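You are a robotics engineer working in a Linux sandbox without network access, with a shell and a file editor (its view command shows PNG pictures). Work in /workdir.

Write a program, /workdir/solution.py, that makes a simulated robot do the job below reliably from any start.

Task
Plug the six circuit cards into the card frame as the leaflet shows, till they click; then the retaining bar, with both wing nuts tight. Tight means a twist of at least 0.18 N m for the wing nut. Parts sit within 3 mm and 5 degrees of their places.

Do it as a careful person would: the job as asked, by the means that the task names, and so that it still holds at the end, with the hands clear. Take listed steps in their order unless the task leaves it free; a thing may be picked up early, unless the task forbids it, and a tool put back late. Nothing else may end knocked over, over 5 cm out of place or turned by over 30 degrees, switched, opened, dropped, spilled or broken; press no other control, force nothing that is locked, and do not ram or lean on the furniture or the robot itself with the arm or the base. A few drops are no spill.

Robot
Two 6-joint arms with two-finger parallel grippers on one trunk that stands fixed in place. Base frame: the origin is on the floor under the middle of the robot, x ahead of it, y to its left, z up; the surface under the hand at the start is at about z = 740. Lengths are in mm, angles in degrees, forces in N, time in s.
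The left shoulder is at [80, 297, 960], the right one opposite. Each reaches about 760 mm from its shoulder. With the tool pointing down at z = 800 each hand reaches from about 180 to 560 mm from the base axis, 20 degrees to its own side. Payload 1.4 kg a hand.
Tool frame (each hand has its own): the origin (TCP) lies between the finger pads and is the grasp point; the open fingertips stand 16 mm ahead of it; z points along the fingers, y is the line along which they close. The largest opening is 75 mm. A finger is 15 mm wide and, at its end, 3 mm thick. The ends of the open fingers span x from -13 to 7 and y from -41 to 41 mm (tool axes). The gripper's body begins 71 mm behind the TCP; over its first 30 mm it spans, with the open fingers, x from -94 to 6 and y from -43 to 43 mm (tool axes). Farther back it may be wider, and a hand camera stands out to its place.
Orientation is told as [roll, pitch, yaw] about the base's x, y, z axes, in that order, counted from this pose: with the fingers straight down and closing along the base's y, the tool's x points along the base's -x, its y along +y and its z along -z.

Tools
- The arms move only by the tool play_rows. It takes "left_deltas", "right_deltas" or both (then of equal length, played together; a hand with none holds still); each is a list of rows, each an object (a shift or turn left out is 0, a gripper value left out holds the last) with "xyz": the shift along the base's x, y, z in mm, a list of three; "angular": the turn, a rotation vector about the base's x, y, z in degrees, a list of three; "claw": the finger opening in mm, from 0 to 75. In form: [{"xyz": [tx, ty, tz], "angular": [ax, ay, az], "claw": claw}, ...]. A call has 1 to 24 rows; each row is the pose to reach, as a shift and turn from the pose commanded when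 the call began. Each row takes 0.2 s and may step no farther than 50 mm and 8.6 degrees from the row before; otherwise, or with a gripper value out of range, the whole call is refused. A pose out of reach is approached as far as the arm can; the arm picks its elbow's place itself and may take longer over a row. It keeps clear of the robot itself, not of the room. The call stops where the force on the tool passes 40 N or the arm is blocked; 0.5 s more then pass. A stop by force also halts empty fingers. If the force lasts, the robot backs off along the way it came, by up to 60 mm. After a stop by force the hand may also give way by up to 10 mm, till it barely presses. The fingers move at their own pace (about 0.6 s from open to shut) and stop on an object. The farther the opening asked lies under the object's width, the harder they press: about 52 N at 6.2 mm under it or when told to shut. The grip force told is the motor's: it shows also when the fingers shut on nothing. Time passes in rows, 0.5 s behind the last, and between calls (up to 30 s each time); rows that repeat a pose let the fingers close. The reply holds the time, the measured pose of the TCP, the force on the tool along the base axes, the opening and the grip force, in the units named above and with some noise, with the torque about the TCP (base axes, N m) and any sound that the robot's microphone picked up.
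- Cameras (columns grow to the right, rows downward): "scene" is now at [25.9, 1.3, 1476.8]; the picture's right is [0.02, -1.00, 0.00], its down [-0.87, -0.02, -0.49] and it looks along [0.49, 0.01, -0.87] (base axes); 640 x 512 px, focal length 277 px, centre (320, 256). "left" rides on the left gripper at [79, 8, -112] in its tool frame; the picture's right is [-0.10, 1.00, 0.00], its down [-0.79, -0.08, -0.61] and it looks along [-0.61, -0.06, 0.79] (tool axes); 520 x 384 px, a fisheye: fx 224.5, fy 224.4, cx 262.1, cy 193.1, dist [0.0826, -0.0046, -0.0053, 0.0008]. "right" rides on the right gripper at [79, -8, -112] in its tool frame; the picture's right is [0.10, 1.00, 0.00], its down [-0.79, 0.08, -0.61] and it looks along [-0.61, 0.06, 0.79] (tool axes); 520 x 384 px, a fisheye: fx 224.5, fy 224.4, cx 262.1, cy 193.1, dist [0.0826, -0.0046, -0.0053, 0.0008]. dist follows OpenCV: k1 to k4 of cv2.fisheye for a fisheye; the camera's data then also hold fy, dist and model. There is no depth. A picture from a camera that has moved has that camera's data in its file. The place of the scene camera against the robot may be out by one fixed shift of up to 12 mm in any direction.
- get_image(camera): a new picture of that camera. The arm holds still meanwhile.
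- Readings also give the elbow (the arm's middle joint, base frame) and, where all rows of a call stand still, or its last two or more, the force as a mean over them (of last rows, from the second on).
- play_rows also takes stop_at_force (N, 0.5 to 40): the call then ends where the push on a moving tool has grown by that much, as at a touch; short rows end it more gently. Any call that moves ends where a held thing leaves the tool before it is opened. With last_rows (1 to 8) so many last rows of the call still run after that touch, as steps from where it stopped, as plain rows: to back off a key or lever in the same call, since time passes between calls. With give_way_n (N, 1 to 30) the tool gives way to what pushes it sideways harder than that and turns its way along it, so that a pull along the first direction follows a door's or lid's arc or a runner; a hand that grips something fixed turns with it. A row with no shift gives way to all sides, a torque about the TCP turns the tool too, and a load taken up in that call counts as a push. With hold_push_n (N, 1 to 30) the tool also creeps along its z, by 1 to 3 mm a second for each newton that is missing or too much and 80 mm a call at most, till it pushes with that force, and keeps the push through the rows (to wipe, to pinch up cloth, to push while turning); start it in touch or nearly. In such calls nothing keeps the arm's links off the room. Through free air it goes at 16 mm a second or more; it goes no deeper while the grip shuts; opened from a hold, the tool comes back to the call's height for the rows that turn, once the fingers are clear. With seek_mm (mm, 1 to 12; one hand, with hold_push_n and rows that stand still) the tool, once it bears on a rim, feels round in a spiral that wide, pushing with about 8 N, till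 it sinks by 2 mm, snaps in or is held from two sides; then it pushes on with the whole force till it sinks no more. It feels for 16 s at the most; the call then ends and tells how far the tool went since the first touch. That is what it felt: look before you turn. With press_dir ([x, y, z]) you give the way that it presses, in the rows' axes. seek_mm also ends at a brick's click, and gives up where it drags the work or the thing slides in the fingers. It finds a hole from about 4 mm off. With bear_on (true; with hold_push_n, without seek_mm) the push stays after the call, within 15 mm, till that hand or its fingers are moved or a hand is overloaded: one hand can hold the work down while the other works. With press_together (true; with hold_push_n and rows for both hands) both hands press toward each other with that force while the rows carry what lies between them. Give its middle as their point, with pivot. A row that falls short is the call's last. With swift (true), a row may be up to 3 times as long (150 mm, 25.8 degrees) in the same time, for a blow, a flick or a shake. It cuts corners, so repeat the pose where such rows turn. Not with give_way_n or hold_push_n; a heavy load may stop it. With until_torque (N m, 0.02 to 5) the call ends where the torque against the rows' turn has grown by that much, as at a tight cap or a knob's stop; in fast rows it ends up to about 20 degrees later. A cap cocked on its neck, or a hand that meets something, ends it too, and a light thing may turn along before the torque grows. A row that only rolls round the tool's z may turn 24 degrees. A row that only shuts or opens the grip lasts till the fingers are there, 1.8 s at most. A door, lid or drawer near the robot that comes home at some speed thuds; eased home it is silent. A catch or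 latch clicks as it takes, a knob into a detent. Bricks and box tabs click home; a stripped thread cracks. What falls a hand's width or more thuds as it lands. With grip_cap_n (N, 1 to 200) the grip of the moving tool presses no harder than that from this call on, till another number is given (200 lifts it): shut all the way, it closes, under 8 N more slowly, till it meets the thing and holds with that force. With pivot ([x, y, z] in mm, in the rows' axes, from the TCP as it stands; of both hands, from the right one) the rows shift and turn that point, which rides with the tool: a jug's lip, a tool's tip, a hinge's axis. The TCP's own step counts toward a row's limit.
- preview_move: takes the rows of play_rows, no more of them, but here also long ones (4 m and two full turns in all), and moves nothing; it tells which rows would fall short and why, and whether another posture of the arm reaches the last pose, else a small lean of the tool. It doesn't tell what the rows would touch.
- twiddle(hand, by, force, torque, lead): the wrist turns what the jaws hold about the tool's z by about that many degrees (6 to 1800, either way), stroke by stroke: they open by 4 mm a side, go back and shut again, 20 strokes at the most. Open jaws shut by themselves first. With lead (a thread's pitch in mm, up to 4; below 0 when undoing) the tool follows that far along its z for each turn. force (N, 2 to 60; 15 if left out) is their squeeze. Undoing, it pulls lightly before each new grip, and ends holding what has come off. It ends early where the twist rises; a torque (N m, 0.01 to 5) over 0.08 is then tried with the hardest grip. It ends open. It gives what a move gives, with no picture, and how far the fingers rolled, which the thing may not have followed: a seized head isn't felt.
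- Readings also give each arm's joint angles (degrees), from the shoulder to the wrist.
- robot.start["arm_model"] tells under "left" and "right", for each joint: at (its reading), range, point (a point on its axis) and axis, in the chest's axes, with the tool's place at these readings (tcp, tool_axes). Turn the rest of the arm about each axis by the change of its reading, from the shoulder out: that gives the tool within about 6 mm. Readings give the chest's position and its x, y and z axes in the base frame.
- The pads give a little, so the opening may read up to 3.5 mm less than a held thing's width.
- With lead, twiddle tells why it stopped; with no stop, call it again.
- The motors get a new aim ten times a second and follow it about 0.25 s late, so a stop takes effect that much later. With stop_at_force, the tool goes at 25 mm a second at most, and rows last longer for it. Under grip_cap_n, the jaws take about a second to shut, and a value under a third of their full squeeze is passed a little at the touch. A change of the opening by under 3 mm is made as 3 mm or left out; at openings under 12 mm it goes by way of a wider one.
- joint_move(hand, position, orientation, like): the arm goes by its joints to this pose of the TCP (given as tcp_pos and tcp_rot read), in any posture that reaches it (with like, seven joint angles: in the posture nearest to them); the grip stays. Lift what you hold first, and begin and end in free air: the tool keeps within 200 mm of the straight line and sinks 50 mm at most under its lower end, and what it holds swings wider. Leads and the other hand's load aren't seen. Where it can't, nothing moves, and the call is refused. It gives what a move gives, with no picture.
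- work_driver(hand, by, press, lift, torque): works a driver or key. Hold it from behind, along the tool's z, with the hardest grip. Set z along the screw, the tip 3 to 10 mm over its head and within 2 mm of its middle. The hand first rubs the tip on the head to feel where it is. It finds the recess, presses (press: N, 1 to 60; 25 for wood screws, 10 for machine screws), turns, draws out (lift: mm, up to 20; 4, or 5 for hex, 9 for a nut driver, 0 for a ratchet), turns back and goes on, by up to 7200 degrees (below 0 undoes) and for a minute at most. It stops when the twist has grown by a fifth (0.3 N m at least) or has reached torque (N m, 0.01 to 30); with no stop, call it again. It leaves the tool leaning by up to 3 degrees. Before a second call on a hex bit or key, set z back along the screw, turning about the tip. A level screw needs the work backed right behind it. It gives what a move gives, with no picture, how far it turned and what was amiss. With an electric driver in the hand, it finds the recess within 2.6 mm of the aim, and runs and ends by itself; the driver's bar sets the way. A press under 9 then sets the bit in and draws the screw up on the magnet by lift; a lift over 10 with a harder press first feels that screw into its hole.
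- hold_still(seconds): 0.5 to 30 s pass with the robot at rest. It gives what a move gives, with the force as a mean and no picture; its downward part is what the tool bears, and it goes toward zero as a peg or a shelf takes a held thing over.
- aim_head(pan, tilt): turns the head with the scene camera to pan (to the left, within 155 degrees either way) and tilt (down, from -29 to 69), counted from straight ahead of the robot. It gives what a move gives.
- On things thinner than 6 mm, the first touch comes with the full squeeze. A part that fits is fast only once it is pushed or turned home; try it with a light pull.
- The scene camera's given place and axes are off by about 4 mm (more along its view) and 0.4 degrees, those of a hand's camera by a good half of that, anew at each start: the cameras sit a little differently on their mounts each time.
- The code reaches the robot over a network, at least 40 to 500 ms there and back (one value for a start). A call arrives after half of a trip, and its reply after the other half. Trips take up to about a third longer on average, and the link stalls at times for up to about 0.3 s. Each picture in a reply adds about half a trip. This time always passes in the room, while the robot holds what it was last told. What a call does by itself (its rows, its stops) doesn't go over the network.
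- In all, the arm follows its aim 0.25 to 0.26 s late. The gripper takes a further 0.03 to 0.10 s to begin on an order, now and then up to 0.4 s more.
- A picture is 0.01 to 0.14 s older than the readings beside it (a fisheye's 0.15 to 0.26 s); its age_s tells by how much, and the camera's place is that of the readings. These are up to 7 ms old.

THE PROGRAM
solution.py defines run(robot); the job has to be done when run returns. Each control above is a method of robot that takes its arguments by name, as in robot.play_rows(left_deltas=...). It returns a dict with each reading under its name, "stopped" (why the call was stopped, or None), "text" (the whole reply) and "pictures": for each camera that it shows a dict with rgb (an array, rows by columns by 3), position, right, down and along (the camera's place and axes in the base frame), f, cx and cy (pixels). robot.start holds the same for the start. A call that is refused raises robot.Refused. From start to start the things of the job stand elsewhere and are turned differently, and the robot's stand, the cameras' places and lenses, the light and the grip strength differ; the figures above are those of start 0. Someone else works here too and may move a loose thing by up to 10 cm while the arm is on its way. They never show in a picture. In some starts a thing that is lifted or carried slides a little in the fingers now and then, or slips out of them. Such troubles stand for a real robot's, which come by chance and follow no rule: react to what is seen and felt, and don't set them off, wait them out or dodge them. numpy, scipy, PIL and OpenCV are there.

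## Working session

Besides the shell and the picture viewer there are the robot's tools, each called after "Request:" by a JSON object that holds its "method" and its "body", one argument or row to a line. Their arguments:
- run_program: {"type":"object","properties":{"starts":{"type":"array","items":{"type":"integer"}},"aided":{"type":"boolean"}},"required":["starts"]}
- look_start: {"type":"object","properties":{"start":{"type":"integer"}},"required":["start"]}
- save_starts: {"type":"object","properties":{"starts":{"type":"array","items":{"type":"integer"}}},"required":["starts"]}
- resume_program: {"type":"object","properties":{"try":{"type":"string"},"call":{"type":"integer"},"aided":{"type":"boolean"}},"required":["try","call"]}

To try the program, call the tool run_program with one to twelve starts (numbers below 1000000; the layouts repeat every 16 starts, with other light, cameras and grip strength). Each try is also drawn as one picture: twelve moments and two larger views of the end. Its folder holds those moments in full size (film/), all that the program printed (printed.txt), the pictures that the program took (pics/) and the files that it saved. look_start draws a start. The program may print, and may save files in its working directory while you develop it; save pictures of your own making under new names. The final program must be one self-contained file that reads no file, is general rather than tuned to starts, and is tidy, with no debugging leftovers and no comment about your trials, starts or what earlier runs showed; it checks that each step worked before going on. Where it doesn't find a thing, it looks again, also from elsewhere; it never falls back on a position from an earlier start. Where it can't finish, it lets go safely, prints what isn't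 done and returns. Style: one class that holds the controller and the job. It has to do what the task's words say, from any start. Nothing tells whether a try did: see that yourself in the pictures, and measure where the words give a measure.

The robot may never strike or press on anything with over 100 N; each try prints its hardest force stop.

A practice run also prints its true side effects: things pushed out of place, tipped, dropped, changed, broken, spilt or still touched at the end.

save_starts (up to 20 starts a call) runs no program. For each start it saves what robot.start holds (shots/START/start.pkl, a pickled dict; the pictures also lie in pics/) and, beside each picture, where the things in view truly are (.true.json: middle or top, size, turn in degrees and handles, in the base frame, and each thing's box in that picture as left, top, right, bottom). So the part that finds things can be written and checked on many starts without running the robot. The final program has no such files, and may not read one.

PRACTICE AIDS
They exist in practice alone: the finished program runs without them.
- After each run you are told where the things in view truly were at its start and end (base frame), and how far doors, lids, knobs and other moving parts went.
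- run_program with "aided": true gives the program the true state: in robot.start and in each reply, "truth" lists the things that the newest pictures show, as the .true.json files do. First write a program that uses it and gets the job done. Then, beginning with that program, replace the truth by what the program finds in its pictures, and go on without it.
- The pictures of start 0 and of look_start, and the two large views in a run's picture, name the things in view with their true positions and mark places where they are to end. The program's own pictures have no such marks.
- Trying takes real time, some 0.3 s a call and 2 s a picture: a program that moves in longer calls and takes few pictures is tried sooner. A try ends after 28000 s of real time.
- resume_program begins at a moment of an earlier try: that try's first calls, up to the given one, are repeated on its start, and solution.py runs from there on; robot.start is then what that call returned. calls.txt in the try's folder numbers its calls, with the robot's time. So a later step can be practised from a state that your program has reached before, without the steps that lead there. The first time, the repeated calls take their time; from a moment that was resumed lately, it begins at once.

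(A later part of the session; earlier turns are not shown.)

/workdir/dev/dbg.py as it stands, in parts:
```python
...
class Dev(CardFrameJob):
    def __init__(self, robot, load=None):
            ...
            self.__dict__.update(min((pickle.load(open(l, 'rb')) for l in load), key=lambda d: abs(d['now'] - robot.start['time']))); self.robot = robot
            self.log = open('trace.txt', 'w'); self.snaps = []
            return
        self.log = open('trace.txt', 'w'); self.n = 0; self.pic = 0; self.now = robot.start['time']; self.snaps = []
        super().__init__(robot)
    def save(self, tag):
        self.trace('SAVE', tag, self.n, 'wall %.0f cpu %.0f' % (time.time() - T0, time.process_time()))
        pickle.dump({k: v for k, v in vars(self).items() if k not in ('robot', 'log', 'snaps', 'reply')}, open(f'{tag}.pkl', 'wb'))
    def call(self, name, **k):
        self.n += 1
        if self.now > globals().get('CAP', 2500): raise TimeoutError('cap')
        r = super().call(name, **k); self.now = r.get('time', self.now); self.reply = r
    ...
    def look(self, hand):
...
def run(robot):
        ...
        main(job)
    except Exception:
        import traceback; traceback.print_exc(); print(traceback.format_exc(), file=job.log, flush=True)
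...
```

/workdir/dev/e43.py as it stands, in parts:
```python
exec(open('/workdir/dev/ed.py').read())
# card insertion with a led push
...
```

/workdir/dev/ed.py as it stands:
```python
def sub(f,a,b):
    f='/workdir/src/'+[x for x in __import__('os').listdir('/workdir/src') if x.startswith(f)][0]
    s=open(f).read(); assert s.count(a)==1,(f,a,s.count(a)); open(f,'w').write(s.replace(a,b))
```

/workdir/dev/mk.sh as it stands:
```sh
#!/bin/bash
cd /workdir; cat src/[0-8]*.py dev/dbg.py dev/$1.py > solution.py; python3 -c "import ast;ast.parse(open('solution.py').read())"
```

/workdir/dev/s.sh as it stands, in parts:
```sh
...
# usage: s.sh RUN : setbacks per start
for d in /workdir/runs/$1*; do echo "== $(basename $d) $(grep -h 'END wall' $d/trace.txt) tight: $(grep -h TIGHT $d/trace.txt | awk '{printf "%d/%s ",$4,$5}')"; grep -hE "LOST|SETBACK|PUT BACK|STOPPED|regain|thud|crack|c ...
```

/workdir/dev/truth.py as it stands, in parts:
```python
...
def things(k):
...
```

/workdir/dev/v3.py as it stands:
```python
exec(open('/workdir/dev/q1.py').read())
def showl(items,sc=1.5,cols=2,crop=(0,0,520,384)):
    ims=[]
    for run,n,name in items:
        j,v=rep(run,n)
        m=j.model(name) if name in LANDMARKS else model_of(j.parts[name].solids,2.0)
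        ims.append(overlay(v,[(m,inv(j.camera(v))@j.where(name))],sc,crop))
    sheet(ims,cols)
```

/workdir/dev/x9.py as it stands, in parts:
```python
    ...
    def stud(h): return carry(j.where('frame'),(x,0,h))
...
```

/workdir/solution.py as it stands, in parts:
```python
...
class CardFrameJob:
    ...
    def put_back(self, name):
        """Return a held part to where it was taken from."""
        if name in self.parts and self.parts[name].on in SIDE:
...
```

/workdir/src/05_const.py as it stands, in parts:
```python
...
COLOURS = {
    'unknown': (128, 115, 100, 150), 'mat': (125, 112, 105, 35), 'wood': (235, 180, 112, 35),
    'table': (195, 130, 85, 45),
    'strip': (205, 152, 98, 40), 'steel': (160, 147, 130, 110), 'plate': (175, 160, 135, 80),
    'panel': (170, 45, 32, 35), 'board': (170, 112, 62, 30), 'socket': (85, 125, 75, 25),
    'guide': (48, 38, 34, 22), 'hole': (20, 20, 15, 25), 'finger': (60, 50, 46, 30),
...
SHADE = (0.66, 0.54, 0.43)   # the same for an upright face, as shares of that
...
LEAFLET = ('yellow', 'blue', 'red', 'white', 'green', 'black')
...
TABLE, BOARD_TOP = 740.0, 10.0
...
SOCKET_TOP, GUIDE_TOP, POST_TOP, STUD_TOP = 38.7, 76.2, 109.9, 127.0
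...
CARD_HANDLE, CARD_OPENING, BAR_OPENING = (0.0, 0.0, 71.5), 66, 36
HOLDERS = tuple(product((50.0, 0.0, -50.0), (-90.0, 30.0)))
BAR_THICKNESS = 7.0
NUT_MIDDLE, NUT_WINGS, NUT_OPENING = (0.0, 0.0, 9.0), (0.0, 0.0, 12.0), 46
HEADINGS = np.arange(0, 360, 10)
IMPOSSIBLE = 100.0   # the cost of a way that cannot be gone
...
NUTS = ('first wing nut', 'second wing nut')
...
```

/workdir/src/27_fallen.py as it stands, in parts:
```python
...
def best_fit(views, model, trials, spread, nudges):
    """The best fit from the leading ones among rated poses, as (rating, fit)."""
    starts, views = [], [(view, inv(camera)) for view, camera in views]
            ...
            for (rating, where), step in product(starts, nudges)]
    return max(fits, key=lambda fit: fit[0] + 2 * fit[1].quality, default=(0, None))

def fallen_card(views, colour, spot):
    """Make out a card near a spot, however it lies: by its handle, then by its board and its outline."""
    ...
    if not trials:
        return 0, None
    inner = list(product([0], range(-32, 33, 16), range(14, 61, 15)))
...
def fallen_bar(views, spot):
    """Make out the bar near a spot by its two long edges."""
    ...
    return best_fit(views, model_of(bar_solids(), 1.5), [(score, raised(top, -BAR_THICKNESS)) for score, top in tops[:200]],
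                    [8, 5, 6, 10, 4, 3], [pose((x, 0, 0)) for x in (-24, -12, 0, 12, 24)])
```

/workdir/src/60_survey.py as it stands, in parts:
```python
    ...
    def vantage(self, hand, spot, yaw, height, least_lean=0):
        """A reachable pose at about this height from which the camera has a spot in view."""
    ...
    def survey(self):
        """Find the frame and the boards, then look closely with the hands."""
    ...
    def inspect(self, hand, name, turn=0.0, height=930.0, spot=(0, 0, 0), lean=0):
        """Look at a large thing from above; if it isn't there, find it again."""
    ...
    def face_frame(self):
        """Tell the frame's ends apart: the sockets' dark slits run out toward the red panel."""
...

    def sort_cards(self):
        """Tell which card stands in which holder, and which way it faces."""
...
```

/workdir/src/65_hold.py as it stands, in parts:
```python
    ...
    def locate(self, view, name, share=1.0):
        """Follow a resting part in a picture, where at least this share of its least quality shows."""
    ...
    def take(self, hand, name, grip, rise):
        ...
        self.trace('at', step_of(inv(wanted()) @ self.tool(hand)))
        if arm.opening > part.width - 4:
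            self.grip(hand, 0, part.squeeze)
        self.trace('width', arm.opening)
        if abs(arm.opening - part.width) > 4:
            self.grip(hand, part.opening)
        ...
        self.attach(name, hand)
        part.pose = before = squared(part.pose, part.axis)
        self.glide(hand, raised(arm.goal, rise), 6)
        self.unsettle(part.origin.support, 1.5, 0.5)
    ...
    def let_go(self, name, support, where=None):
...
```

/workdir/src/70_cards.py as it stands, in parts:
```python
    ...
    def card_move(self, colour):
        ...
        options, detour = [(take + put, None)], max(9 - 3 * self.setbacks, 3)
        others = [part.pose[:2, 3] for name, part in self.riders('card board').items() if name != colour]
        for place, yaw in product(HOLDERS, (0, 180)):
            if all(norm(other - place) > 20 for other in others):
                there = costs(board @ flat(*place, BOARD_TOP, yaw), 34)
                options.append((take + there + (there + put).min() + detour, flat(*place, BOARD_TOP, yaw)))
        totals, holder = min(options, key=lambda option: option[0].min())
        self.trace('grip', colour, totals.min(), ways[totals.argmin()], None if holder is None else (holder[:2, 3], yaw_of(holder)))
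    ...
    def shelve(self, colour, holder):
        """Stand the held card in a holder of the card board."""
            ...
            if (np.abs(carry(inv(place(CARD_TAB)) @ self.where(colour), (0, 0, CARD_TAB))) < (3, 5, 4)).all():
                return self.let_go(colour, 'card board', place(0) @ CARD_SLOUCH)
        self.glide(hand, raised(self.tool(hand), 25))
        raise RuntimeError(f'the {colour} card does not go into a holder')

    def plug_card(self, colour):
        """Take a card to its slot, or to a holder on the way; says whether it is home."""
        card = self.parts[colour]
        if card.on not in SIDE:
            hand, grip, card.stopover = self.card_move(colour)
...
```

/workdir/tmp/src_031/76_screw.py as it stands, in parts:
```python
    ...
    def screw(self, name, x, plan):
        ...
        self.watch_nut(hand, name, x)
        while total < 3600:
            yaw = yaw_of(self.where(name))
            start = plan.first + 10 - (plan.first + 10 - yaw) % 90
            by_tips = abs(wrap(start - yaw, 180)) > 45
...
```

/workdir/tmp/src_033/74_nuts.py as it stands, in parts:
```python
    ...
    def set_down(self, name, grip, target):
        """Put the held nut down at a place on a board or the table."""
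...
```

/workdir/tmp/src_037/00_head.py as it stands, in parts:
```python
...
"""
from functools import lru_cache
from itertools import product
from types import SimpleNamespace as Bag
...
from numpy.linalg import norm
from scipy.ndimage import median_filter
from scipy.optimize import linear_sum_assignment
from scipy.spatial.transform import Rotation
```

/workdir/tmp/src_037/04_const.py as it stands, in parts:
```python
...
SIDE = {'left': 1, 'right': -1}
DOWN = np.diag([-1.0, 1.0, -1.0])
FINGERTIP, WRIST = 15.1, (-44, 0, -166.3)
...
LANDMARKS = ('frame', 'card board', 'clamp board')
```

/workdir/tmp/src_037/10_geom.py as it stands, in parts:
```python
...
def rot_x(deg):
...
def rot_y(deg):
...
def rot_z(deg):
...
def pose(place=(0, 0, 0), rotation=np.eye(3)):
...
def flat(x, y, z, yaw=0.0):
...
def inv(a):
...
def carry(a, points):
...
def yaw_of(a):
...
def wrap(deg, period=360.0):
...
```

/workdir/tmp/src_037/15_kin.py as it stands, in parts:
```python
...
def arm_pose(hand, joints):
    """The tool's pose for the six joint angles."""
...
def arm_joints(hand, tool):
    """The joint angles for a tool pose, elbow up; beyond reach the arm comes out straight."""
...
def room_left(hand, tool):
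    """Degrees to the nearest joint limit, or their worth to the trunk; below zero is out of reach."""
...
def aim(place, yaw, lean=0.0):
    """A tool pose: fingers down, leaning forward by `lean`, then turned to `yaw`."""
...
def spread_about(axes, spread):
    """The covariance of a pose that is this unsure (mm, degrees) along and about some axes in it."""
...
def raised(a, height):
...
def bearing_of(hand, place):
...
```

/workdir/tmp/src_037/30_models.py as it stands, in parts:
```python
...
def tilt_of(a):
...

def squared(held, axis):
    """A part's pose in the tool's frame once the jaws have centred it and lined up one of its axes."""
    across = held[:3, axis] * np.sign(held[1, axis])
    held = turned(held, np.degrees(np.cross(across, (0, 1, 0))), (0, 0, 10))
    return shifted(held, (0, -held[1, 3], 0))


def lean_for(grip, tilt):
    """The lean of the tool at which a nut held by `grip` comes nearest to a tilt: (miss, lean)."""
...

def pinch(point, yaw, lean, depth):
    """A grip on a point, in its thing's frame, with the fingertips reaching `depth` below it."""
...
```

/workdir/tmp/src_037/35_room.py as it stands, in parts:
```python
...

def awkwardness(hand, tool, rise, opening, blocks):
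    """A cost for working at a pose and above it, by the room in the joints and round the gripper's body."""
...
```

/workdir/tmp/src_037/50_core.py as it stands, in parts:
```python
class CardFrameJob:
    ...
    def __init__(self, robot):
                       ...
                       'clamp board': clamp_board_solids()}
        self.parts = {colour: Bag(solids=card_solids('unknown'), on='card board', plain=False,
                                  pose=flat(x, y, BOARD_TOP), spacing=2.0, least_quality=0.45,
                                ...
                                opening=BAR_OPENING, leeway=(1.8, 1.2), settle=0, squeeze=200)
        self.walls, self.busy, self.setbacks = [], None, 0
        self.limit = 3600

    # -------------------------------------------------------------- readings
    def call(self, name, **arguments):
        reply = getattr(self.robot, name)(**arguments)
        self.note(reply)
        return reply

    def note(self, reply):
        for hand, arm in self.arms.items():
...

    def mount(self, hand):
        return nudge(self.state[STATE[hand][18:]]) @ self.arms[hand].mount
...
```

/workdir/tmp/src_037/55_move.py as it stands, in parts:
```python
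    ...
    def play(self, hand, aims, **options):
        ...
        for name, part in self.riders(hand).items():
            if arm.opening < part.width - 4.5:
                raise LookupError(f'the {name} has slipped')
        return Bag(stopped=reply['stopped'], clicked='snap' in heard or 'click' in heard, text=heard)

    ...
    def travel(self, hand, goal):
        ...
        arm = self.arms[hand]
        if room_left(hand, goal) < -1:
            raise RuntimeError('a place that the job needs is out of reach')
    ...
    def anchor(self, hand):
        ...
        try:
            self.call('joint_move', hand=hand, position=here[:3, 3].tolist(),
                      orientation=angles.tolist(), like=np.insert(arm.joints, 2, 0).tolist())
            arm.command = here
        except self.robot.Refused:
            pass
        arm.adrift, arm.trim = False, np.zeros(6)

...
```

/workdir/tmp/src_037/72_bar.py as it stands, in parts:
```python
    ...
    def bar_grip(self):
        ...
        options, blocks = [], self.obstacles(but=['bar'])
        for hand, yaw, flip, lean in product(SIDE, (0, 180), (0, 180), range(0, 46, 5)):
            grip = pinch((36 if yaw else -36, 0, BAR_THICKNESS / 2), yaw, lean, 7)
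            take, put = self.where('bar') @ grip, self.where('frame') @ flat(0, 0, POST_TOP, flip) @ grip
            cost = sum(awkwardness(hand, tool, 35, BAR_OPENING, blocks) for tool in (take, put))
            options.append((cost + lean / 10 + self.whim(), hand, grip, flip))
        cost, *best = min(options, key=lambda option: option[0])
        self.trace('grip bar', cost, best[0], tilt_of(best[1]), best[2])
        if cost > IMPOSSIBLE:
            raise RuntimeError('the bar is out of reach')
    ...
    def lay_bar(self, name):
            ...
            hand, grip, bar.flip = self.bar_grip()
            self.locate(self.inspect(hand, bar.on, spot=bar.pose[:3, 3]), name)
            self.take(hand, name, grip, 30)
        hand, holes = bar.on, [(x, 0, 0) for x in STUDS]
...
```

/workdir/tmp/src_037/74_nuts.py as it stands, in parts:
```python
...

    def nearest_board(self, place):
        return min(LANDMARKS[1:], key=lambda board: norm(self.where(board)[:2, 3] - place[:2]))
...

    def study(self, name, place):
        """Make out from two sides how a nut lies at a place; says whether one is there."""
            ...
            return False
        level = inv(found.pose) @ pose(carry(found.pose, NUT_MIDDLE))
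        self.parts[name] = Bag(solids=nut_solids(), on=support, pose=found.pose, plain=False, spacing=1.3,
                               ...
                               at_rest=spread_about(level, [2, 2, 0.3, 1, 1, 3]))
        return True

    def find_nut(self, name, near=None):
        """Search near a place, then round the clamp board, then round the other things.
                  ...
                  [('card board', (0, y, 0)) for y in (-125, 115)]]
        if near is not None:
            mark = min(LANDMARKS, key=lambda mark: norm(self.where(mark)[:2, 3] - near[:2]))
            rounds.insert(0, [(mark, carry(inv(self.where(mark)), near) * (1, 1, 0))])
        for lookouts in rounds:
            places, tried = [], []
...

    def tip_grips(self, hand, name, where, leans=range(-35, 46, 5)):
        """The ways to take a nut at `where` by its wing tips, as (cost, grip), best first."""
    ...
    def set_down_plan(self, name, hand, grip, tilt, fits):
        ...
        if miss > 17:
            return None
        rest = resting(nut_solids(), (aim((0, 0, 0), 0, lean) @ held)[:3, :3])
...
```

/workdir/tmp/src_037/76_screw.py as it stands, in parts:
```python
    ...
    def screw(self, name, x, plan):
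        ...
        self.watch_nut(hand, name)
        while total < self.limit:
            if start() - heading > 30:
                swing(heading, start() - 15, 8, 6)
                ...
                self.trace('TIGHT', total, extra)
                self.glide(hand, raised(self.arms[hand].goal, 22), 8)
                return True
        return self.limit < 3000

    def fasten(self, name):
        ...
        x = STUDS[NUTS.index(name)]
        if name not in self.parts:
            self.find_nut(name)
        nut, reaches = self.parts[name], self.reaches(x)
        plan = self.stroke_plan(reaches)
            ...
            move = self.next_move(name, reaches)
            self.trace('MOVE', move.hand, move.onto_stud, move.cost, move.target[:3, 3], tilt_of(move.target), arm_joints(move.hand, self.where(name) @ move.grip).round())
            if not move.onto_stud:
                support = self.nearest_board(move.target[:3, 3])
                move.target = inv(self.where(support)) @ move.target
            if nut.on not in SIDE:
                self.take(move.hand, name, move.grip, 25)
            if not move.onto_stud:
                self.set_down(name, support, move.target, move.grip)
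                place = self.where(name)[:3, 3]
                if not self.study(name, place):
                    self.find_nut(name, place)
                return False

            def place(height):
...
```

```bash
cd /workdir && cp -r src tmp/src_039 && cat > /tmp/e1.py <<'EOF'
exec(open('/workdir/dev/ed.py').read())
# ---- head, constants
sub('00','from functools import lru_cache\n','from contextlib import suppress\nfrom functools import lru_cache\n')
sub('00','from scipy.ndimage import median_filter\n','')
# ---- models
sub('30','''def squared(held, axis):
    """A part's pose in the tool's frame once the jaws have centred it and lined up one of its axes."""
''','''def squared(held, axis):
    """A part's pose in the tool's frame once the jaws have centred it and lined up one of its axes, if any."""
    if axis is None:
        return held
''')
s=open('/workdir/src/30_models.py').read()
a=s.index('def lean_for'); b=s.index('def pinch')
s=s[:a]+'''def lean_for(held, tilt):
    """The lean of the tool at which a held part comes nearest to a tilt: (miss, lean)."""
    return min((abs(tilt_of(aim((0, 0, 0), 0, lean) @ held) - tilt), lean) for lean in range(-35, 46, 5))


def purchase(held, faces):
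    """The share of a held part's worse-held face that lies between the finger pads."""
    x, _, z = np.moveaxis(carry(held, faces), -1, 0)
    depth = FINGERTIP + 0.5 - z
    return ((depth > 0) & (x < 5.9) & (x > -4.5 - 0.85 * depth)).mean(1).min()


'''+s[b:]+'''

# What the job knows of a part: what bears it and its pose there, how it is fitted, and how it is gripped.

def card_part(colour, support, where):
    return Bag(solids=card_solids(colour), on=support, pose=where, plain=colour in LEAFLET, loose=False,
               spacing=2.0, least_quality=0.45, good_quality=0.72, at_rest=[0.7, 1.5, 0.2, 0.2, 1, 0.5],
               axis=1, widths=(47.5, 55.5), opening=CARD_OPENING, leeway=(1.5, 1.2), settle=0, squeeze=200,
               handle=(0, 0, 74),
               ends=[list(product((-4, 0, 4), [25.8 * s], (68, 71, 74, 77))) for s in (-1, 1)])


def bar_part(support, where):
    return Bag(solids=bar_solids(), on=support, pose=where, plain=False, loose=False,
               spacing=1.5, least_quality=0.45, good_quality=0.62, at_rest=[2, 2, 0.2, 0.2, 0.1, 1],
               axis=1, widths=(14, 22), opening=BAR_OPENING, leeway=(1.8, 1.2), settle=0, squeeze=200)


def nut_part(support, where):
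    level = inv(where) @ pose(carry(where, NUT_MIDDLE))
    return Bag(solids=nut_solids(), on=support, pose=where, plain=False, loose=True,
               spacing=1.3, least_quality=0.42, good_quality=0.59,
               at_rest=spread_about(level, [2, 2, 0.3, 1, 1, 3]),
               axis=0, widths=(27.5, 36), opening=NUT_OPENING, leeway=(2.0, 2.4), settle=1.5, squeeze=25,
               handle=NUT_WINGS,
               ends=[list(product([15.7 * s], (-1.5, 1.5), range(8, 17, 2))) for s in (-1, 1)])


def fallen(part):
    """The same part as one that lies about, held in place by nothing."""
    middle = np.vstack([solid.corners for solid in part.solids]).mean(0)
    part.at_rest = spread_about(inv(part.pose) @ pose(carry(part.pose, middle)), [2, 2, 0.6, 1, 1, 1.5])
    part.plain, part.loose, part.settle = False, True, 0.8
    return part
'''
open('/workdir/src/30_models.py','w').write(s)
sub('35','''def awkwardness(''','''def lowest_clear(hand, points, tool, blocks):
    """The lowest pose at about this height where the hand touches nothing, or None."""
    trials = (raised(tool, z) for z in np.arange(-3, 5.1, 0.5))
    return next((trial for trial in trials if clearance(hand, points, trial, blocks) > 1.2), None)


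def awkwardness(''')
# ---- core
s=open('/workdir/src/50_core.py').read()
a=s.index("        self.parts = {colour"); b=s.index("        self.walls, self.busy")
s=s[:a]+'''        self.parts = {colour: card_part('unknown', 'card board', flat(*holder, BOARD_TOP))
                      for colour, holder in zip(LEAFLET, HOLDERS)}
        self.parts['bar'] = bar_part('clamp board', flat(-35, 0, 22, 90))
        self.to_do, self.last_seen = [*LEAFLET, 'bar', *NUTS], {}
'''+s[b:]
open('/workdir/src/50_core.py','w').write(s)
sub('50','''        reply = getattr(self.robot, name)(**arguments)
''','''        try:
            reply = getattr(self.robot, name)(**arguments)
        except self.robot.Refused as refusal:
            raise RuntimeError(f'{name} is refused: {refusal}') from refusal
''')
sub('50','''    def mount(self, hand):''','''    def room(self, hand, tool):
        """The room left at a pose as the motors will read it, which is what the robot goes by."""
        joints = arm_joints(hand, tool)
        return room_left(hand, arm_pose(hand, joints - self.bias(hand, joints)))

    def mount(self, hand):''')
# ---- move
sub('55','arm.opening < part.width - 4.5','arm.opening < part.widths[0] - 0.5')
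sub('55','if room_left(hand, goal) < -1:','if max(room_left(hand, goal), self.room(hand, goal)) < -1:')
sub('55','''        try:
            self.call('joint_move\'''','''        with suppress(RuntimeError):
            self.call('joint_move\'''')
sub('55','''        except self.robot.Refused:
            pass
''','')
sub('55',', text=heard)',')')
# ---- survey
s=open('/workdir/src/60_survey.py').read()
a=s.index("    def sort_cards")
s=s[:a]+'''    def standing_cards(self):
        """For each card that stands in a holder, its place on the card board."""
        return {name: part.pose[:2, 3] for name, part in self.riders('card board').items() if not part.loose}

    def free_holders(self):
        """The poses in which a card can be stood in an empty holder."""
        taken = self.standing_cards().values()
        return [flat(*place, BOARD_TOP, yaw) for place, yaw in product(HOLDERS, (0, 180))
                if all(norm(other - place) > 30 for other in taken)]

    def sort_cards(self):
        """Tell which card stands in which holder, and which way it faces."""
        colours, places = zip(*self.standing_cards().items())
        shades, faces = [[] for _ in places], [{-1: [], 1: []} for _ in places]
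        for side in (1, -1):
            board = self.where('card board')
            turn = wrap(yaw_of(board) + 90 * (1 + side) - bearing_of('left', board[:3, 3]))
            view = self.inspect('left', 'card board', np.clip(turn, -80, 80), 925, (20 * side, -30, 0), 20)
            model = self.model('card board')
            seen = inv(self.camera(view)) @ self.where('card board')
            wood = np.median(colours_at(view.beyond, model, seen, list(product(
                range(-70, 71, 10), (-140, -35, -25, 90, 130), [BOARD_TOP]))), 0)
            view.beyond.image = view.image * (COLOURS['wood'][:3] / wood).astype(np.float32)
            for k, (x, y) in enumerate(places):
                shades[k] += list(colours_at(view.beyond, model, seen, list(product(
                    [x + 6 * side], y + np.arange(-20, 21, 2), [BOARD_TOP + 72]))))
                faces[k][side] += list(colours_at(view.beyond, model, seen, list(product(
                    [x + 3 * side], y + np.arange(-30, 31, 1.5), BOARD_TOP + np.arange(30, 46, 1.5)))))
        looks = opponent(np.array([np.median(shade or [COLOURS['unknown'][:3]], 0) for shade in shades]))
        known = opponent(np.array([COLOURS[colour][:3] for colour in colours]) * SHADE)
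        costs = norm((known[:, None] - looks) * (0.7, 1, 1), axis=2)
        for colour, k in zip(colours, linear_sum_assignment(costs)[1]):
            ahead, behind = (studded(faces[k][side]) for side in (1, -1))
            self.trace('card', colour, k, costs[:, k], ahead, behind, len(faces[k][1]), len(faces[k][-1]), len(shades[k]))
            self.parts[colour] = card_part(colour, 'card board', flat(
                *places[k], BOARD_TOP, 0 if ahead > behind else 180) @ CARD_SLOUCH)
'''
open('/workdir/src/60_survey.py','w').write(s)
# ---- hold
sub('65','arm.opening > part.width - 4:','arm.opening > part.widths[0]:')
sub('65','if abs(arm.opening - part.width) > 4:','if not part.widths[0] < arm.opening < part.widths[1]:')
sub('65','''        part.pose = before = squared(part.pose, part.axis)
''','''        part.pose = squared(part.pose, part.axis)
        before = part.pose  # DEV
''')
EOF
python3 /tmp/e1.py && grep -n "model(" src/5* src/6* | head -20
```

```text
src/50_core.py:113:    def model(self, name):
src/50_core.py:172:        model = self.model(name)
src/60_survey.py:11:                model = self.model(name)
src/60_survey.py:73:        model = self.model(name)
src/60_survey.py:87:            model, seen = self.model('frame'), inv(self.camera(view)) @ self.where('frame')
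src/60_survey.py:118:            model = self.model('card board')
```

```bash
cd /workdir && cat > src/67_loose.py <<'EOF'

    # -------------------------------------------------------------- parts that lie about

    def nearest_board(self, place):
        return min(LANDMARKS[1:], key=lambda board: norm(self.where(board)[:2, 3] - place[:2]))

    def nearest_hand(self, place):
        return min(SIDE, key=lambda hand: range_of(hand, place) + 60 * SIDE[hand])

    def side_views(self, name, place):
        """Pictures of a place from two sides with their cameras' poses, the known parts masked."""
        hand, views = self.nearest_hand(place), []
        for turn in (-45, 45, 0, 85, -85):
            lookout = self.vantage(hand, place + (0, 0, 25), bearing_of(hand, place) + turn, 915)
            if lookout is not None and len(views) < 2:
                self.travel(hand, lookout)
                view = self.look(hand)
                for mark in LANDMARKS:
                    alike = [s for s in self.bodies[mark] if s.edges and mark == 'frame' and name == 'black']
                    hide(view.beyond, self.load_of(mark) + alike, inv(self.camera(view)) @ self.where(mark), 1)
                views.append((view.beyond, self.camera(view)))
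        return views

    def card_in_holder(self, colour, views):
        """Note a card that shows standing in a holder; says whether one does."""
        board, model = self.where('card board'), model_of(card_solids(colour), 2.0)
        views = [(view, inv(camera) @ board) for view, camera in views]
        found = max((fit_edges(views, model, holder @ pose((0, y, 0)) @ CARD_SLOUCH, [0.7, 5, 0.3, 0.5, 1.5, 0.5])
                     for holder, y in product(self.free_holders(), (-8, 0, 8))),
                    key=lambda fit: fit.quality * (fit.count > 100))
        self.trace('holder', colour, found, found.pose[:3, 3])
        if found.quality > 0.62 and found.count > 100:
            self.parts[colour] = card_part(colour, 'card board', found.pose)
            self.sort_cards()
        return colour in self.parts

    def find_fallen(self, name, near):
        """Search for a card or the bar near a place, then round the large things."""
        marks = sorted(LANDMARKS, key=lambda mark: norm(self.where(mark)[:3, 3] - near))
        for place in (near, *(self.where(mark)[:3, 3] for mark in marks)):
            place = np.r_[place[:2], TABLE]
            views = self.side_views(name, place)
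            if not views:
                continue
            if name in LEAFLET and self.card_in_holder(name, views):
                return
            found = fallen_card(views, name, place) if name in LEAFLET else fallen_bar(views, place)
            self.trace('fallen', name, found, found and found.pose[:3, 3], found and tilt_of(found.pose))
            if found and found.quality > 0.6 and found.count > 100:
                board = self.nearest_board(found.pose[:3, 3])
                where = inv(self.where(board)) @ found.pose
                self.parts[name] = fallen(card_part(name, board, where) if name in LEAFLET else bar_part(board, where))
                return
        raise RuntimeError(f'the {name} is not to be seen')

    def end_grips(self, hand, name, where, leans=range(-35, 46, 5)):
        """The ways to take a nut by its wing tips or a card by its handle's ends, as (cost, grip), best first."""
        part, grips = self.parts[name], []
        points = gripper_skin(hand, part.opening)
        blocks = self.obstacles(but=[name]) + blocks_of(part.solids, where)
        for side, lean in product((1, -1), leans):
            across = side * where[:3, part.axis]
            yaw, slant = np.degrees([np.arctan2(-across[0], across[1]), np.arcsin(across[2])])
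            for share in (1, 0.5) if abs(slant) > 8 else (0,):
                turn = rot_z(yaw) @ rot_x(share * slant) @ rot_y(-lean) @ DOWN
                tool = pose(carry(where, part.handle), turn) @ pose((-0.7, 0, 4 - FINGERTIP))
                room = min(room_left(hand, tool), room_left(hand, raised(tool, 30)))
                tool = None if room < 3 else lowest_clear(hand, points, tool, blocks)
                hold = 0 if tool is None else purchase(inv(tool) @ where, part.ends)
                if hold > 0:
                    cost = (5 * max(0.7 - hold, 0) + abs(slant) * (1 - share) / 10 + max(12 - room, 0) / 3
                            + abs(lean) / 60 + self.whim())
                    grips.append((cost, inv(where) @ tool))
        return sorted(grips, key=lambda grip: grip[0])

    def free_spots(self, name):
        """Places between the boards, or on the clamp board, with room for a part."""
        blocks, board = self.obstacles(but=[name]), inv(self.where('clamp board'))
        reach = 24 if name in NUTS else 56
        halo = np.vstack([ring(0, 0, 4, radius, radius) for radius in range(8, reach + 1, 8)])
        spots = []
        for x, y in product(np.arange(self.front + 115, 600, 30),
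                            np.arange(self.side + 90, self.where('card board')[1, 3], 30)):
            on_board = (np.abs(carry(board, (x, y, 0))[:2]) + reach < (86, 156)).all()
            spot = np.array([x, y, TABLE + BOARD_TOP * on_board])
            if distance(halo, pose(spot), blocks) > 3.5:
                spots.append(spot)
        return spots

    def set_down_plan(self, name, hand, grip, tilt, fits=lambda where: True):
        """A free place, as (cost, pose), where a part held by `grip` can rest at about this tilt."""
        part = self.parts[name]
        held = squared(inv(grip), part.axis)
        miss, lean = lean_for(held, tilt)
        if miss > 17:
            return None
        rest = resting(part.solids, (aim((0, 0, 0), 0, lean) @ held)[:3, :3])
        here, options = self.where(name)[:3, 3], []
        for spot, turn in product(self.free_spots(name), range(-90, 91, 15)):
            where = flat(*spot, bearing_of(hand, spot) + turn) @ rest
            room = room_left(hand, raised(where @ inv(held), 25))
            if room > 5:
                options.append((miss / 8 + max(18 - room, 0) / 6 + norm(spot - here) / 200
                                + (spot[2] < TABLE + 1) + self.whim(), where))
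        points, blocks = gripper_skin(hand, part.opening), self.obstacles(but=[name])
        return next((option for option in sorted(options, key=lambda option: option[0])[:400]
                     if clearance(hand, points, option[1] @ inv(held), blocks) > 0.5
                     and fits(option[1])), None)

    def best_move(self, name, *stages):
        """How to take a loose part and where to put it, by the first of the stages that has a way, or None.

        A stage gives (cost, target) or None for a hand and a grip; the first one leads to the part's goal.
        """
        part = self.parts[name]
        holds = [(0, part.on, inv(part.pose))] if part.on in SIDE else sorted(
            ((cost, hand, grip) for hand in SIDE for cost, grip in self.end_grips(hand, name, self.where(name))),
            key=lambda hold: hold[0])
        firmest = max((purchase(inv(grip), part.ends) for _, _, grip in holds), default=0)
        holds = [hold for hold in holds if purchase(inv(hold[2]), part.ends) >= min(firmest, 0.4)]
        for stage in stages:
            moves = []
            for cost, hand, grip in holds:
                plan = (len(moves) < 3 or stage is stages[0]) and stage(hand, grip)
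                if plan:
                    moves.append(Bag(cost=cost + plan[0], hand=hand, grip=grip, target=plan[1],
                                     to_goal=stage is stages[0]))
            if moves:
                return min(moves, key=lambda move: move.cost)
        return None

    def lay_aside(self, name, move, rise):
        """Put a loose part down elsewhere, where it has to be made out anew."""
        support = self.nearest_board(move.target[:3, 3])
        target = inv(self.where(support)) @ move.target
        if self.parts[name].on not in SIDE:
            self.take(move.hand, name, move.grip, rise)
        self.set_down(name, support, target, move.grip)
        self.forget(name)
EOF
cat > /tmp/e2.py <<'EOF'
exec(open('/workdir/dev/ed.py').read())
sub('60','''        for side in (1, -1):
            board = self.where('card board')''','''        model = model_of(self.bodies['card board'] + [
            solid for place in places for solid in placed(card_solids('unknown'), flat(*place, BOARD_TOP))])
        for side in (1, -1):
            board = self.where('card board')''')
sub('60','''            model = self.model('card board')
''','')
sub('27','''as (rating, fit)."""''','''or None."""''')
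sub('27',"default=(0, None))","default=(0, None))[1]")
sub('27',"return 0, None","return None")
sub('27',"[8, 5, 6, 10, 4, 3]","[8, 5, 6, 1, 4, 3]")
# cards
sub('70','''        others = [part.pose[:2, 3] for name, part in self.riders('card board').items() if name != colour]
        for place, yaw in product(HOLDERS, (0, 180)):
            if all(norm(other - place) > 20 for other in others):
                there = costs(board @ flat(*place, BOARD_TOP, yaw), 34)
                options.append((take + there + (there + put).min() + detour, flat(*place, BOARD_TOP, yaw)))
''','''        for holder in self.free_holders(but=colour):
            there = costs(board @ holder, 34)
            options.append((take + there + (there + put).min() + detour, holder))
''')
sub('60','''    def free_holders(self):
        """The poses in which a card can be stood in an empty holder."""
        taken = self.standing_cards().values()
''','''    def free_holders(self, but=None):
        """The poses in which a card can be stood in an empty holder."""
        taken = [place for name, place in self.standing_cards().items() if name != but]
''')
sub('70','''                return self.let_go(colour, 'card board', place(0) @ CARD_SLOUCH)
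''','''                self.parts[colour] = card_part(colour, hand, self.parts[colour].pose)
                return self.let_go(colour, 'card board', place(0) @ CARD_SLOUCH)
''')
sub('70','''    def plug_card(self, colour):
        """Take a card to its slot, or to a holder on the way; says whether it is home."""
        card = self.parts[colour]
''','''    def raise_card(self, colour):
        """Stand a fallen card in a holder, or first lay it where that can be done."""
        blocks, board, holders = self.obstacles(but=[colour]), self.where('card board'), self.free_holders()

        def into_holder(hand, grip):
            costs = [awkwardness(hand, board @ holder @ inv(squared(inv(grip), 1)), 34, CARD_OPENING, blocks)
                     + self.whim() for holder in holders]
            if min(costs) < IMPOSSIBLE:
                return min(costs), holders[np.argmin(costs)]

        def fits(where):
            return any(into_holder(hand, grip) for hand in SIDE
                       for _, grip in self.end_grips(hand, colour, where, (-35, 40)))

        move = self.best_move(colour, into_holder,
                              lambda hand, grip: self.set_down_plan(colour, hand, grip, 90, fits))
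        if move is None:
            raise RuntimeError(f'the {colour} card lies out of reach')
        self.trace('RAISE', move.hand, move.to_goal, move.cost, move.target[:3, 3], tilt_of(move.target), tilt_of(move.grip @ pose(rotation=DOWN)), purchase(inv(move.grip), self.parts[colour].ends))
        if not move.to_goal:
            return self.lay_aside(colour, move, 45)
        if self.parts[colour].on not in SIDE:
            self.take(move.hand, colour, move.grip, 45)
        self.shelve(colour, move.target)
        self.sort_cards()

    def plug_card(self, colour):
        """Take a card to its slot, or to a holder on the way; says whether it is home."""
        card = self.parts[colour]
        if card.loose:
            self.raise_card(colour)
            return False
''')
# bar
sub('72','''        for hand, yaw, flip, lean in product(SIDE, (0, 180), (0, 180), range(0, 46, 5)):
            grip = pinch((36 if yaw else -36, 0, BAR_THICKNESS / 2), yaw, lean, 7)
            take, put = self.where('bar') @ grip, self.where('frame') @ flat(0, 0, POST_TOP, flip) @ grip
            cost = sum(awkwardness(hand, tool, 35, BAR_OPENING, blocks) for tool in (take, put))
            options.append((cost + lean / 10 + self.whim(), hand, grip, flip))
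''','''        for hand, yaw, lean, x, depth in product(SIDE, (0, 180), range(0, 46, 5), (36, 0, 72, -36), (7, 4, 1.5)):
            grip = pinch((x if yaw else -x, 0, BAR_THICKNESS / 2), yaw, lean, depth)
            take = self.where('bar') @ grip
            if clearance(hand, gripper_skin(hand, BAR_OPENING), take, blocks) > 0.5:
                for flip in (0, 180):
                    put = self.where('frame') @ flat(0, 0, POST_TOP, flip) @ grip
                    cost = sum(awkwardness(hand, tool, 35, BAR_OPENING, blocks) for tool in (take, put))
                    cost += lean / 10 + abs(x - 36) / 6 + 7 - depth + self.whim()
                    options.append((cost, hand, grip, flip))
''')
sub('72','''        cost, *best = min(options, key=lambda option: option[0])
        self.trace('grip bar', cost, best[0], tilt_of(best[1]), best[2])
''','''        cost, *best = min(options, key=lambda option: option[0], default=[np.inf])
        self.trace('grip bar', cost, best and (best[0], tilt_of(best[1]), best[1][:3, 3], best[2]))
''')
sub('72','''            self.locate(self.inspect(hand, bar.on, spot=bar.pose[:3, 3]), name)
''','''            if not bar.loose:
                self.locate(self.inspect(hand, bar.on, spot=bar.pose[:3, 3]), name)
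''')
# nuts
s=open('/workdir/src/74_nuts.py').read()
a=s.index('    def nearest_board'); b=s.index('    def study'); s=s[:a]+s[b:]
a=s.index('        level = inv(found.pose)'); b=s.index('        return True\n\n    def find_nut'); s=s[:a]+"        self.parts[name] = nut_part(support, found.pose)\n"+s[b:]
a=s.index('    def tip_grips')
s=s[:a]+'''    def rough_move(self, name):
        """Any grip at all on a nut whose wing tips are out of reach, and a free place to lay it."""
        nut, where, blocks = self.parts[name], self.where(name), self.obstacles(but=[name])
        hand, body, grips = self.nearest_hand(where[:3, 3]), skin(nut.solids, 2), []
        for yaw, lean, aside in product(HEADINGS, range(-30, 46, 10), (-4, 0, 4)):
            tool = aim(carry(where, body.mean(0)), yaw, lean) @ pose((aside, 0, 4 - FINGERTIP))
            room = min(self.room(hand, tool), self.room(hand, raised(tool, 25)))
            tool = None if room < 1 else lowest_clear(hand, gripper_skin(hand, NUT_OPENING), tool, blocks)
            if tool is not None:
                hold = purchase(inv(tool) @ where, [body])
                grips.append((max(5 - room, 0) / 2 - 10 * hold + self.whim(), inv(where) @ tool))
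        nut.axis, nut.widths = None, (3, 36)
        for cost, grip in sorted(grips, key=lambda grip: grip[0])[:5]:
            plan = self.set_down_plan(name, hand, grip, tilt_of(where))
            if plan:
                return Bag(cost=cost, hand=hand, grip=grip, target=plan[1], to_goal=False)
        raise RuntimeError(f'the {name} lies out of reach')

    def next_move(self, name, reaches):
        """What to do with a nut that is bound for a stud.

        It goes there at once if a hand can hold it upright over the stud. Otherwise it is stood
        where a hand can take it so, stood anywhere, or laid ready for being stood up.
        """
        def upright(grip):
            return lean_for(squared(inv(grip), 0), 0)

        def onto_stud(hand, grip):
            miss, lean = upright(grip)
            costs = reaches.get((hand, lean))
            if miss < 6 and costs is not None and costs.min() < 8:
                return costs.min(), aim((0, 0, 0), HEADINGS[costs.argmin()], lean)

        def fits(where):
            return any(onto_stud(hand, grip) for hand, lean in reaches
                       for _, grip in self.end_grips(hand, name, where, [lean]))

        def ready(hand, where):
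            return any(upright(grip)[0] < 17 for _, grip in self.end_grips(hand, name, where, (-35, -30, 40, 45)))

        if self.parts[name].axis is None:
            raise LookupError(f'it is not known how the {name} lies')
        return self.best_move(
            name, onto_stud,
            lambda hand, grip: self.set_down_plan(name, hand, grip, 0, fits),
            lambda hand, grip: self.set_down_plan(name, hand, grip, 0),
            lambda hand, grip: self.set_down_plan(name, hand, grip, 90, lambda where: ready(hand, where)),
        ) or self.rough_move(name)
'''
open('/workdir/src/74_nuts.py','w').write(s)
sub('74','''        if near is not None:
            mark =''','''        if near is not None:
            if self.study(name, near):
                return
            mark =''')
sub('74','def find_nut(self, name, near=None):','def find_nut(self, name, near):')
sub('76','''        if name not in self.parts:
            self.find_nut(name)
''','')
sub('76','''move.onto_stud, move.cost''','''move.to_goal, move.cost''')
sub('76','''            if not move.onto_stud:
                support = self.nearest_board(move.target[:3, 3])
                move.target = inv(self.where(support)) @ move.target
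            if nut.on not in SIDE:
                self.take(move.hand, name, move.grip, 25)
            if not move.onto_stud:
                self.set_down(name, support, move.target, move.grip)
                place = self.where(name)[:3, 3]
                if not self.study(name, place):
                    self.find_nut(name, place)
                return False
''','''            if not move.to_goal:
                self.lay_aside(name, move, 25)
                return False
            if nut.on not in SIDE:
                self.take(move.hand, name, move.grip, 25)
''')
sub('76','''        while total < self.limit:
''','''        while total < 3600:
            if total >= self.limit: self.glide(hand, raised(self.arms[hand].goal, 22), 8); return True  # DEV
''')
sub('76','''        return self.limit < 3000
''','''        self.glide(hand, raised(self.arms[hand].goal, 22), 8)
        raise RuntimeError(f'the {name} does not get tight')
''')
sub('50',"        self.limit = 3600\n","        self.limit = 3600  # DEV\n")
EOF
python3 /tmp/e2.py
cat > src/80_job.py <<'EOF'

    # -------------------------------------------------------------- the job

    def in_hand(self, name):
        return name in self.parts and self.parts[name].on in SIDE

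    def forget(self, name):
        """Give up the belief where a part is, so that it is searched for; what still hangs in the fingers is set down."""
        if name not in self.parts:
            return
        part = self.parts[name]
        if self.in_hand(name) and self.arms[part.on].opening > 2.5:
            part.widths = (2.5, 75)
            self.set_down(name, part.origin.support, part.origin.pose, part.origin.grip)
        place = self.where(name)[:3, 3]
        board = self.nearest_board(place)
        self.last_seen[name] = board, carry(inv(self.where(board)), place)
        del self.parts[name]
        if part.on in SIDE:
            self.grip(part.on, part.opening)
            self.glide(part.on, raised(self.tool(part.on), 25))

    def find(self, name):
        """Search for a part, first where it was last seen."""
        def near():
            board, place = self.last_seen[name]
            return carry(self.where(board), place)

        if name in NUTS:
            return self.find_nut(name, near() if name in self.last_seen else None)
        self.inspect(self.nearest_hand(near()), self.last_seen[name][0], height=950)
        self.find_fallen(name, near())

    def put_back(self, name):
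        """Return a held part to where it was taken from."""
        if self.in_hand(name):
            part = self.parts[name]
            self.trace('PUT BACK')
            if name in LEAFLET and not part.loose:
                self.shelve(name, flat(*part.origin.pose[:2, 3], BOARD_TOP, yaw_of(part.origin.pose)))
                self.sort_cards()
            else:
                self.set_down(name, part.origin.support, part.origin.pose, part.origin.grip)

    def abandon(self, name):
        """Free the hand of a part: put it back, or else lower it onto what lies below."""
        with suppress(RuntimeError, LookupError):
            self.put_back(name)
        if self.in_hand(name):
            hand = self.parts[name].on
            points, blocks, tool = self.outline(hand), self.obstacles(), self.tool(hand)
            while clearance(hand, points, tool, blocks) > 1:
                tool = raised(tool, -2)
            with suppress(RuntimeError, LookupError):
                self.glide(hand, tool)
            self.grip(hand, self.parts[name].opening)
            self.attach(name, self.nearest_board(tool[:3, 3]))
            self.forget(name)
            self.glide(hand, raised(self.tool(hand), 40))

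    def persist(self, step, name):
        """Repeat a step, finding its part again or taking it anew as needed; says whether it was done."""
        self.setbacks, remedy = 0, None
        for _ in range(14):
            try:
                if remedy:
                    remedy(name)
                remedy = None
                if name not in self.parts:
                    self.find(name)
                if step(name):
                    return True
            except LookupError as trouble:
                print(f'Looking again: {trouble}.')
                self.trace('LOST', repr(trouble))
                remedy = self.forget
            except RuntimeError as trouble:
                print(f'Setback: {trouble}.')
                self.trace('SETBACK', repr(trouble))
                self.setbacks += 1
                if self.setbacks > 4:
                    break
                if remedy != self.forget:
                    remedy = None if self.setbacks % 2 else self.put_back
        self.abandon(name)
        return False

    def prepare(self):
        self.survey()
        self.inspect('right', 'frame')
        self.face_frame()
        self.bring_studs_in_reach()
        self.sort_cards()

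    def assemble(self):
        """The cards, the bar, the nuts; a part that fails gets a second turn after the others of its kind."""
        for step, names in ((self.plug_card, LEAFLET), (self.lay_bar, ('bar',)), (self.fasten, NUTS)):
            for name in names * 2:
                if name in self.to_do: self.save('before ' + name)  # DEV
                if name in self.to_do and self.persist(step, name):
                    self.to_do.remove(name)
            if any(name in self.to_do for name in names):
                return

    def work(self):
        """Do the whole job, or as much of it as can be done, and end with empty hands out of the way."""
        try:
            self.prepare()
            self.assemble()
        except Exception as trouble:
            print(f'Stopping: {trouble}.')
            import traceback; self.trace(traceback.format_exc())  # DEV
        for name in self.to_do:
            with suppress(RuntimeError, LookupError):
                self.abandon(name)
        with suppress(RuntimeError, LookupError):
            self.park()
        missing = [f'{name} card' if name in LEAFLET else name for name in self.to_do]
        print('Not in place: ' + ', '.join(missing) + '.' if missing else 'All cards, the bar and both nuts are in place.')
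EOF
cat > src/90_run.py <<'EOF'


def run(robot):
    CardFrameJob(robot).work()
EOF
sed -i "s/raise TimeoutError('cap')/raise KeyboardInterrupt('cap')/; s/    except Exception:/    except BaseException:/" dev/dbg.py
cat > dev/xall.py <<'EOF'
def main(j):
    j.work()
EOF
cat > dev/xshort.py <<'EOF'
CAP=1500
def main(j):
    j.limit=150; j.work()
EOF
cat > dev/w8.py <<'EOF'
exec(open('/workdir/dev/v3.py').read())
def upgrade(j):
    for n,p in list(j.parts.items()):
        q=nut_part(p.on,p.pose) if n in NUTS else bar_part(p.on,p.pose) if n=='bar' else card_part(n,p.on,p.pose)
        j.parts[n]=Bag(**{**vars(q),**{k:v for k,v in vars(p).items() if k in('origin','flip','stopover')}})
    j.last_seen={}; j.to_do=[n for n in [*LEAFLET,'bar',*NUTS] if n not in j.parts or j.parts[n].on!='frame']
def load(p):
    j=CardFrameJob.__new__(CardFrameJob); j.__dict__.update(pickle.load(open(p,'rb'))); j.trace=lambda *a: print(*a); upgrade(j); return j
if __name__=='__main__' and sys.argv[1:]==['n']:
  j=load('/workdir/runs/037_start101/before second wing nut.pkl'); name=NUTS[1]
  t=time.time(); m=j.next_move(name,j.reaches(118)); print(time.time()-t,m)
  T=j.where(name)@m.grip; print(Rotation.from_matrix(T[:3,:3]@DOWN).as_euler('xyz',degrees=True),T[:3,3],j.room(m.hand,T),room_left(m.hand,T),purchase(inv(m.grip),[skin(nut_solids(),2)]))
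  P=carry(inv(m.grip),skin(nut_solids(),2)); print(P.min(0),P.max(0))
EOF
python3 dev/w8.py n
```

```text
2.0616674423217773 namespace(cost=np.float64(-2.0900328948921074), hand='right', grip=array([[-0.59,  0.47, -0.66,  6.21],
       [ 0.76,  0.04, -0.65, 12.79],
       [-0.28, -0.88, -0.38, 10.56],
       [ 0.  ,  0.  ,  0.  ,  1.  ]]), target=array([[   0.83,   -0.24,   -0.51,  296.83],
       [  -0.38,    0.43,   -0.82, -135.72],
       [   0.42,    0.87,    0.26,  756.57],
       [   0.  ,    0.  ,    0.  ,    1.  ]]), to_goal=False)
[-0. 20. -0.] [ 172.88 -159.68  763.17] 1.3844650842721933 -1.059351482812744 0.3901098901098901
[-18.6  -16.86  -1.72] [ 5.79  8.89 25.55]
```

```bash
cd /workdir && python3 - <<'EOF'
exec(open('/workdir/dev/ed.py').read())
sub('80','''            self.grip(hand, self.parts[name].opening)
            self.attach(name, self.nearest_board(tool[:3, 3]))
            self.forget(name)
            self.glide(hand, raised(self.tool(hand), 40))
''','''            self.let_go(name, self.nearest_board(tool[:3, 3]))
            self.forget(name)
''')
s=open('dev/dbg.py').read()
s=s.replace("            self.log = open('trace.txt', 'w'); self.snaps = []\n            return","""            self.log = open('trace.txt', 'w'); self.snaps = []
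            if 'to_do' not in vars(self):
                for n, p in list(self.parts.items()):
                    q = nut_part(p.on, p.pose) if n in NUTS else bar_part(p.on, p.pose) if n == 'bar' else card_part(n, p.on, p.pose)
                    self.parts[n] = Bag(**{**vars(q), **{k: v for k, v in vars(p).items() if k in ('origin', 'flip', 'stopover')}})
                self.last_seen = {}; self.to_do = [n for n in [*LEAFLET, 'bar', *NUTS] if n not in self.parts or self.parts[n].on != 'frame']
            return""")
open('dev/dbg.py','w').write(s)
EOF
cat > dev/x44.py <<'EOF'
import glob
LOAD=['/workdir/runs/037_start101/before second wing nut.pkl','/workdir/runs/036_start93/before bar.pkl']
def main(j):
    global CAP
    CAP=j.now+400
    j.limit=150
    if 'bar' in j.to_do: j.to_do=['bar']
    j.assemble(); j.park(); print('LEFT',j.to_do)
EOF
dev/mk.sh x44
```

```text
(no output)
```

Request:
{"method": "resume_program", "body": {
  "try": "037_start101",
  "call": 424,
  "aided": true
}}

```text
start 101: the program ran to its end; ended at 1114 s after 106 calls; force stops 0; side effects: none; picture: runs/040_start101/film.png
truly, at the start (base frame, mm): card frame middle [304.0, 74.0, 804.0], turned -33.0 degrees; retaining bar middle [350.0, -126.0, 765.0], turned -4.0 degrees; yellow circuit card middle [346.0, 316.0, 789.0], turned -89.0 degrees; blue circuit card middle [228.0, 263.0, 789.0], turned -89.0 degrees; red circuit card middle [347.0, 271.0, 789.0], turned 91.0 degrees; white circuit card middle [225.0, 363.0, 789.0], turned -89.0 degrees; green circuit card middle [345.0, 366.0, 789.0], turned -89.0 degrees; black circuit card middle [226.0, 313.0, 789.0], turned -89.0 degrees; wing nut middle [187.0, -162.0, 749.0], turned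 33.0 degrees; wing nut middle [269.0, -230.0, 756.0], turned 70.0 degrees; slotted board middle [316.0, 318.0, 753.0], turned -89.0 degrees; clamp board middle [348.0, -161.0, 751.0], turned -94.0 degrees; control unit leaflet middle [648.0, 72.0, 873.0], turned -94.0 degrees
truly, at the end (base frame, mm): card frame middle [318.0, 59.0, 804.0], turned -32.0 degrees; retaining bar middle [318.0, 59.0, 853.0], turned -32.0 degrees; yellow circuit card middle [244.0, 106.0, 810.0], turned -32.0 degrees; blue circuit card middle [274.0, 87.0, 810.0], turned -32.0 degrees; red circuit card middle [305.0, 68.0, 809.0], turned -32.0 degrees; white circuit card middle [335.0, 49.0, 810.0], turned -32.0 degrees; green circuit card middle [366.0, 29.0, 810.0], turned -32.0 degrees; black circuit card middle [396.0, 10.0, 810.0], turned -32.0 degrees; wing nut middle [419.0, -4.0, 870.0], turned 41.0 degrees; wing nut middle [219.0, 122.0, 866.0], turned 33.0 degrees; slotted board middle [316.0, 318.0, 753.0], turned -89.0 degrees; putty tin middle [420.0, -425.0, 757.0], turned -100.0 degrees; record brush middle [515.0, -425.0, 759.0], turned -8.0 degrees; clamp board middle [348.0, -161.0, 751.0], turned -94.0 degrees; wooden case middle [525.0, -590.0, 755.0], turned -90.0 degrees
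Looking again: the second wing nut is not where it was.
Looking again: the second wing nut is not where it was.
LEFT []
```

Request:
{"method": "resume_program", "body": {
  "try": "036_start93",
  "call": 155,
  "aided": true
}}

```text
start 93: the program ran to its end; ended at 472 s after 55 calls; force stops 0; side effects: none; picture: runs/041_start93/film.png
truly, at the start (base frame, mm): card frame middle [469.0, 80.0, 804.0], turned -27.0 degrees; retaining bar middle [473.0, -172.0, 765.0], turned -2.0 degrees; yellow circuit card middle [527.0, 304.0, 789.0], turned -90.0 degrees; blue circuit card middle [407.0, 254.0, 789.0], turned -90.0 degrees; red circuit card middle [527.0, 260.0, 789.0], turned 90.0 degrees; white circuit card middle [407.0, 354.0, 789.0], turned -90.0 degrees; green circuit card middle [527.0, 354.0, 789.0], turned -90.0 degrees; black circuit card middle [407.0, 304.0, 789.0], turned -90.0 degrees; wing nut middle [419.0, -221.0, 756.0], turned 14.0 degrees; wing nut middle [512.0, -221.0, 756.0], turned 126.0 degrees; slotted board middle [497.0, 307.0, 753.0], turned -90.0 degrees; clamp board middle [471.0, -207.0, 751.0], turned -92.0 degrees
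truly, at the end (base frame, mm): card frame middle [469.0, 80.0, 804.0], turned -27.0 degrees; retaining bar middle [470.0, 80.0, 853.0], turned -27.0 degrees; yellow circuit card middle [391.0, 121.0, 810.0], turned -27.0 degrees; blue circuit card middle [423.0, 105.0, 810.0], turned -27.0 degrees; red circuit card middle [455.0, 88.0, 809.0], turned -27.0 degrees; white circuit card middle [487.0, 72.0, 810.0], turned -27.0 degrees; green circuit card middle [519.0, 56.0, 810.0], turned -27.0 degrees; black circuit card middle [551.0, 40.0, 810.0], turned -27.0 degrees; wing nut middle [419.0, -221.0, 756.0], turned 14.0 degrees; wing nut middle [512.0, -221.0, 756.0], turned 126.0 degrees; slotted board middle [497.0, 307.0, 753.0], turned -90.0 degrees
Looking again: the bar has slipped.
LEFT []
```

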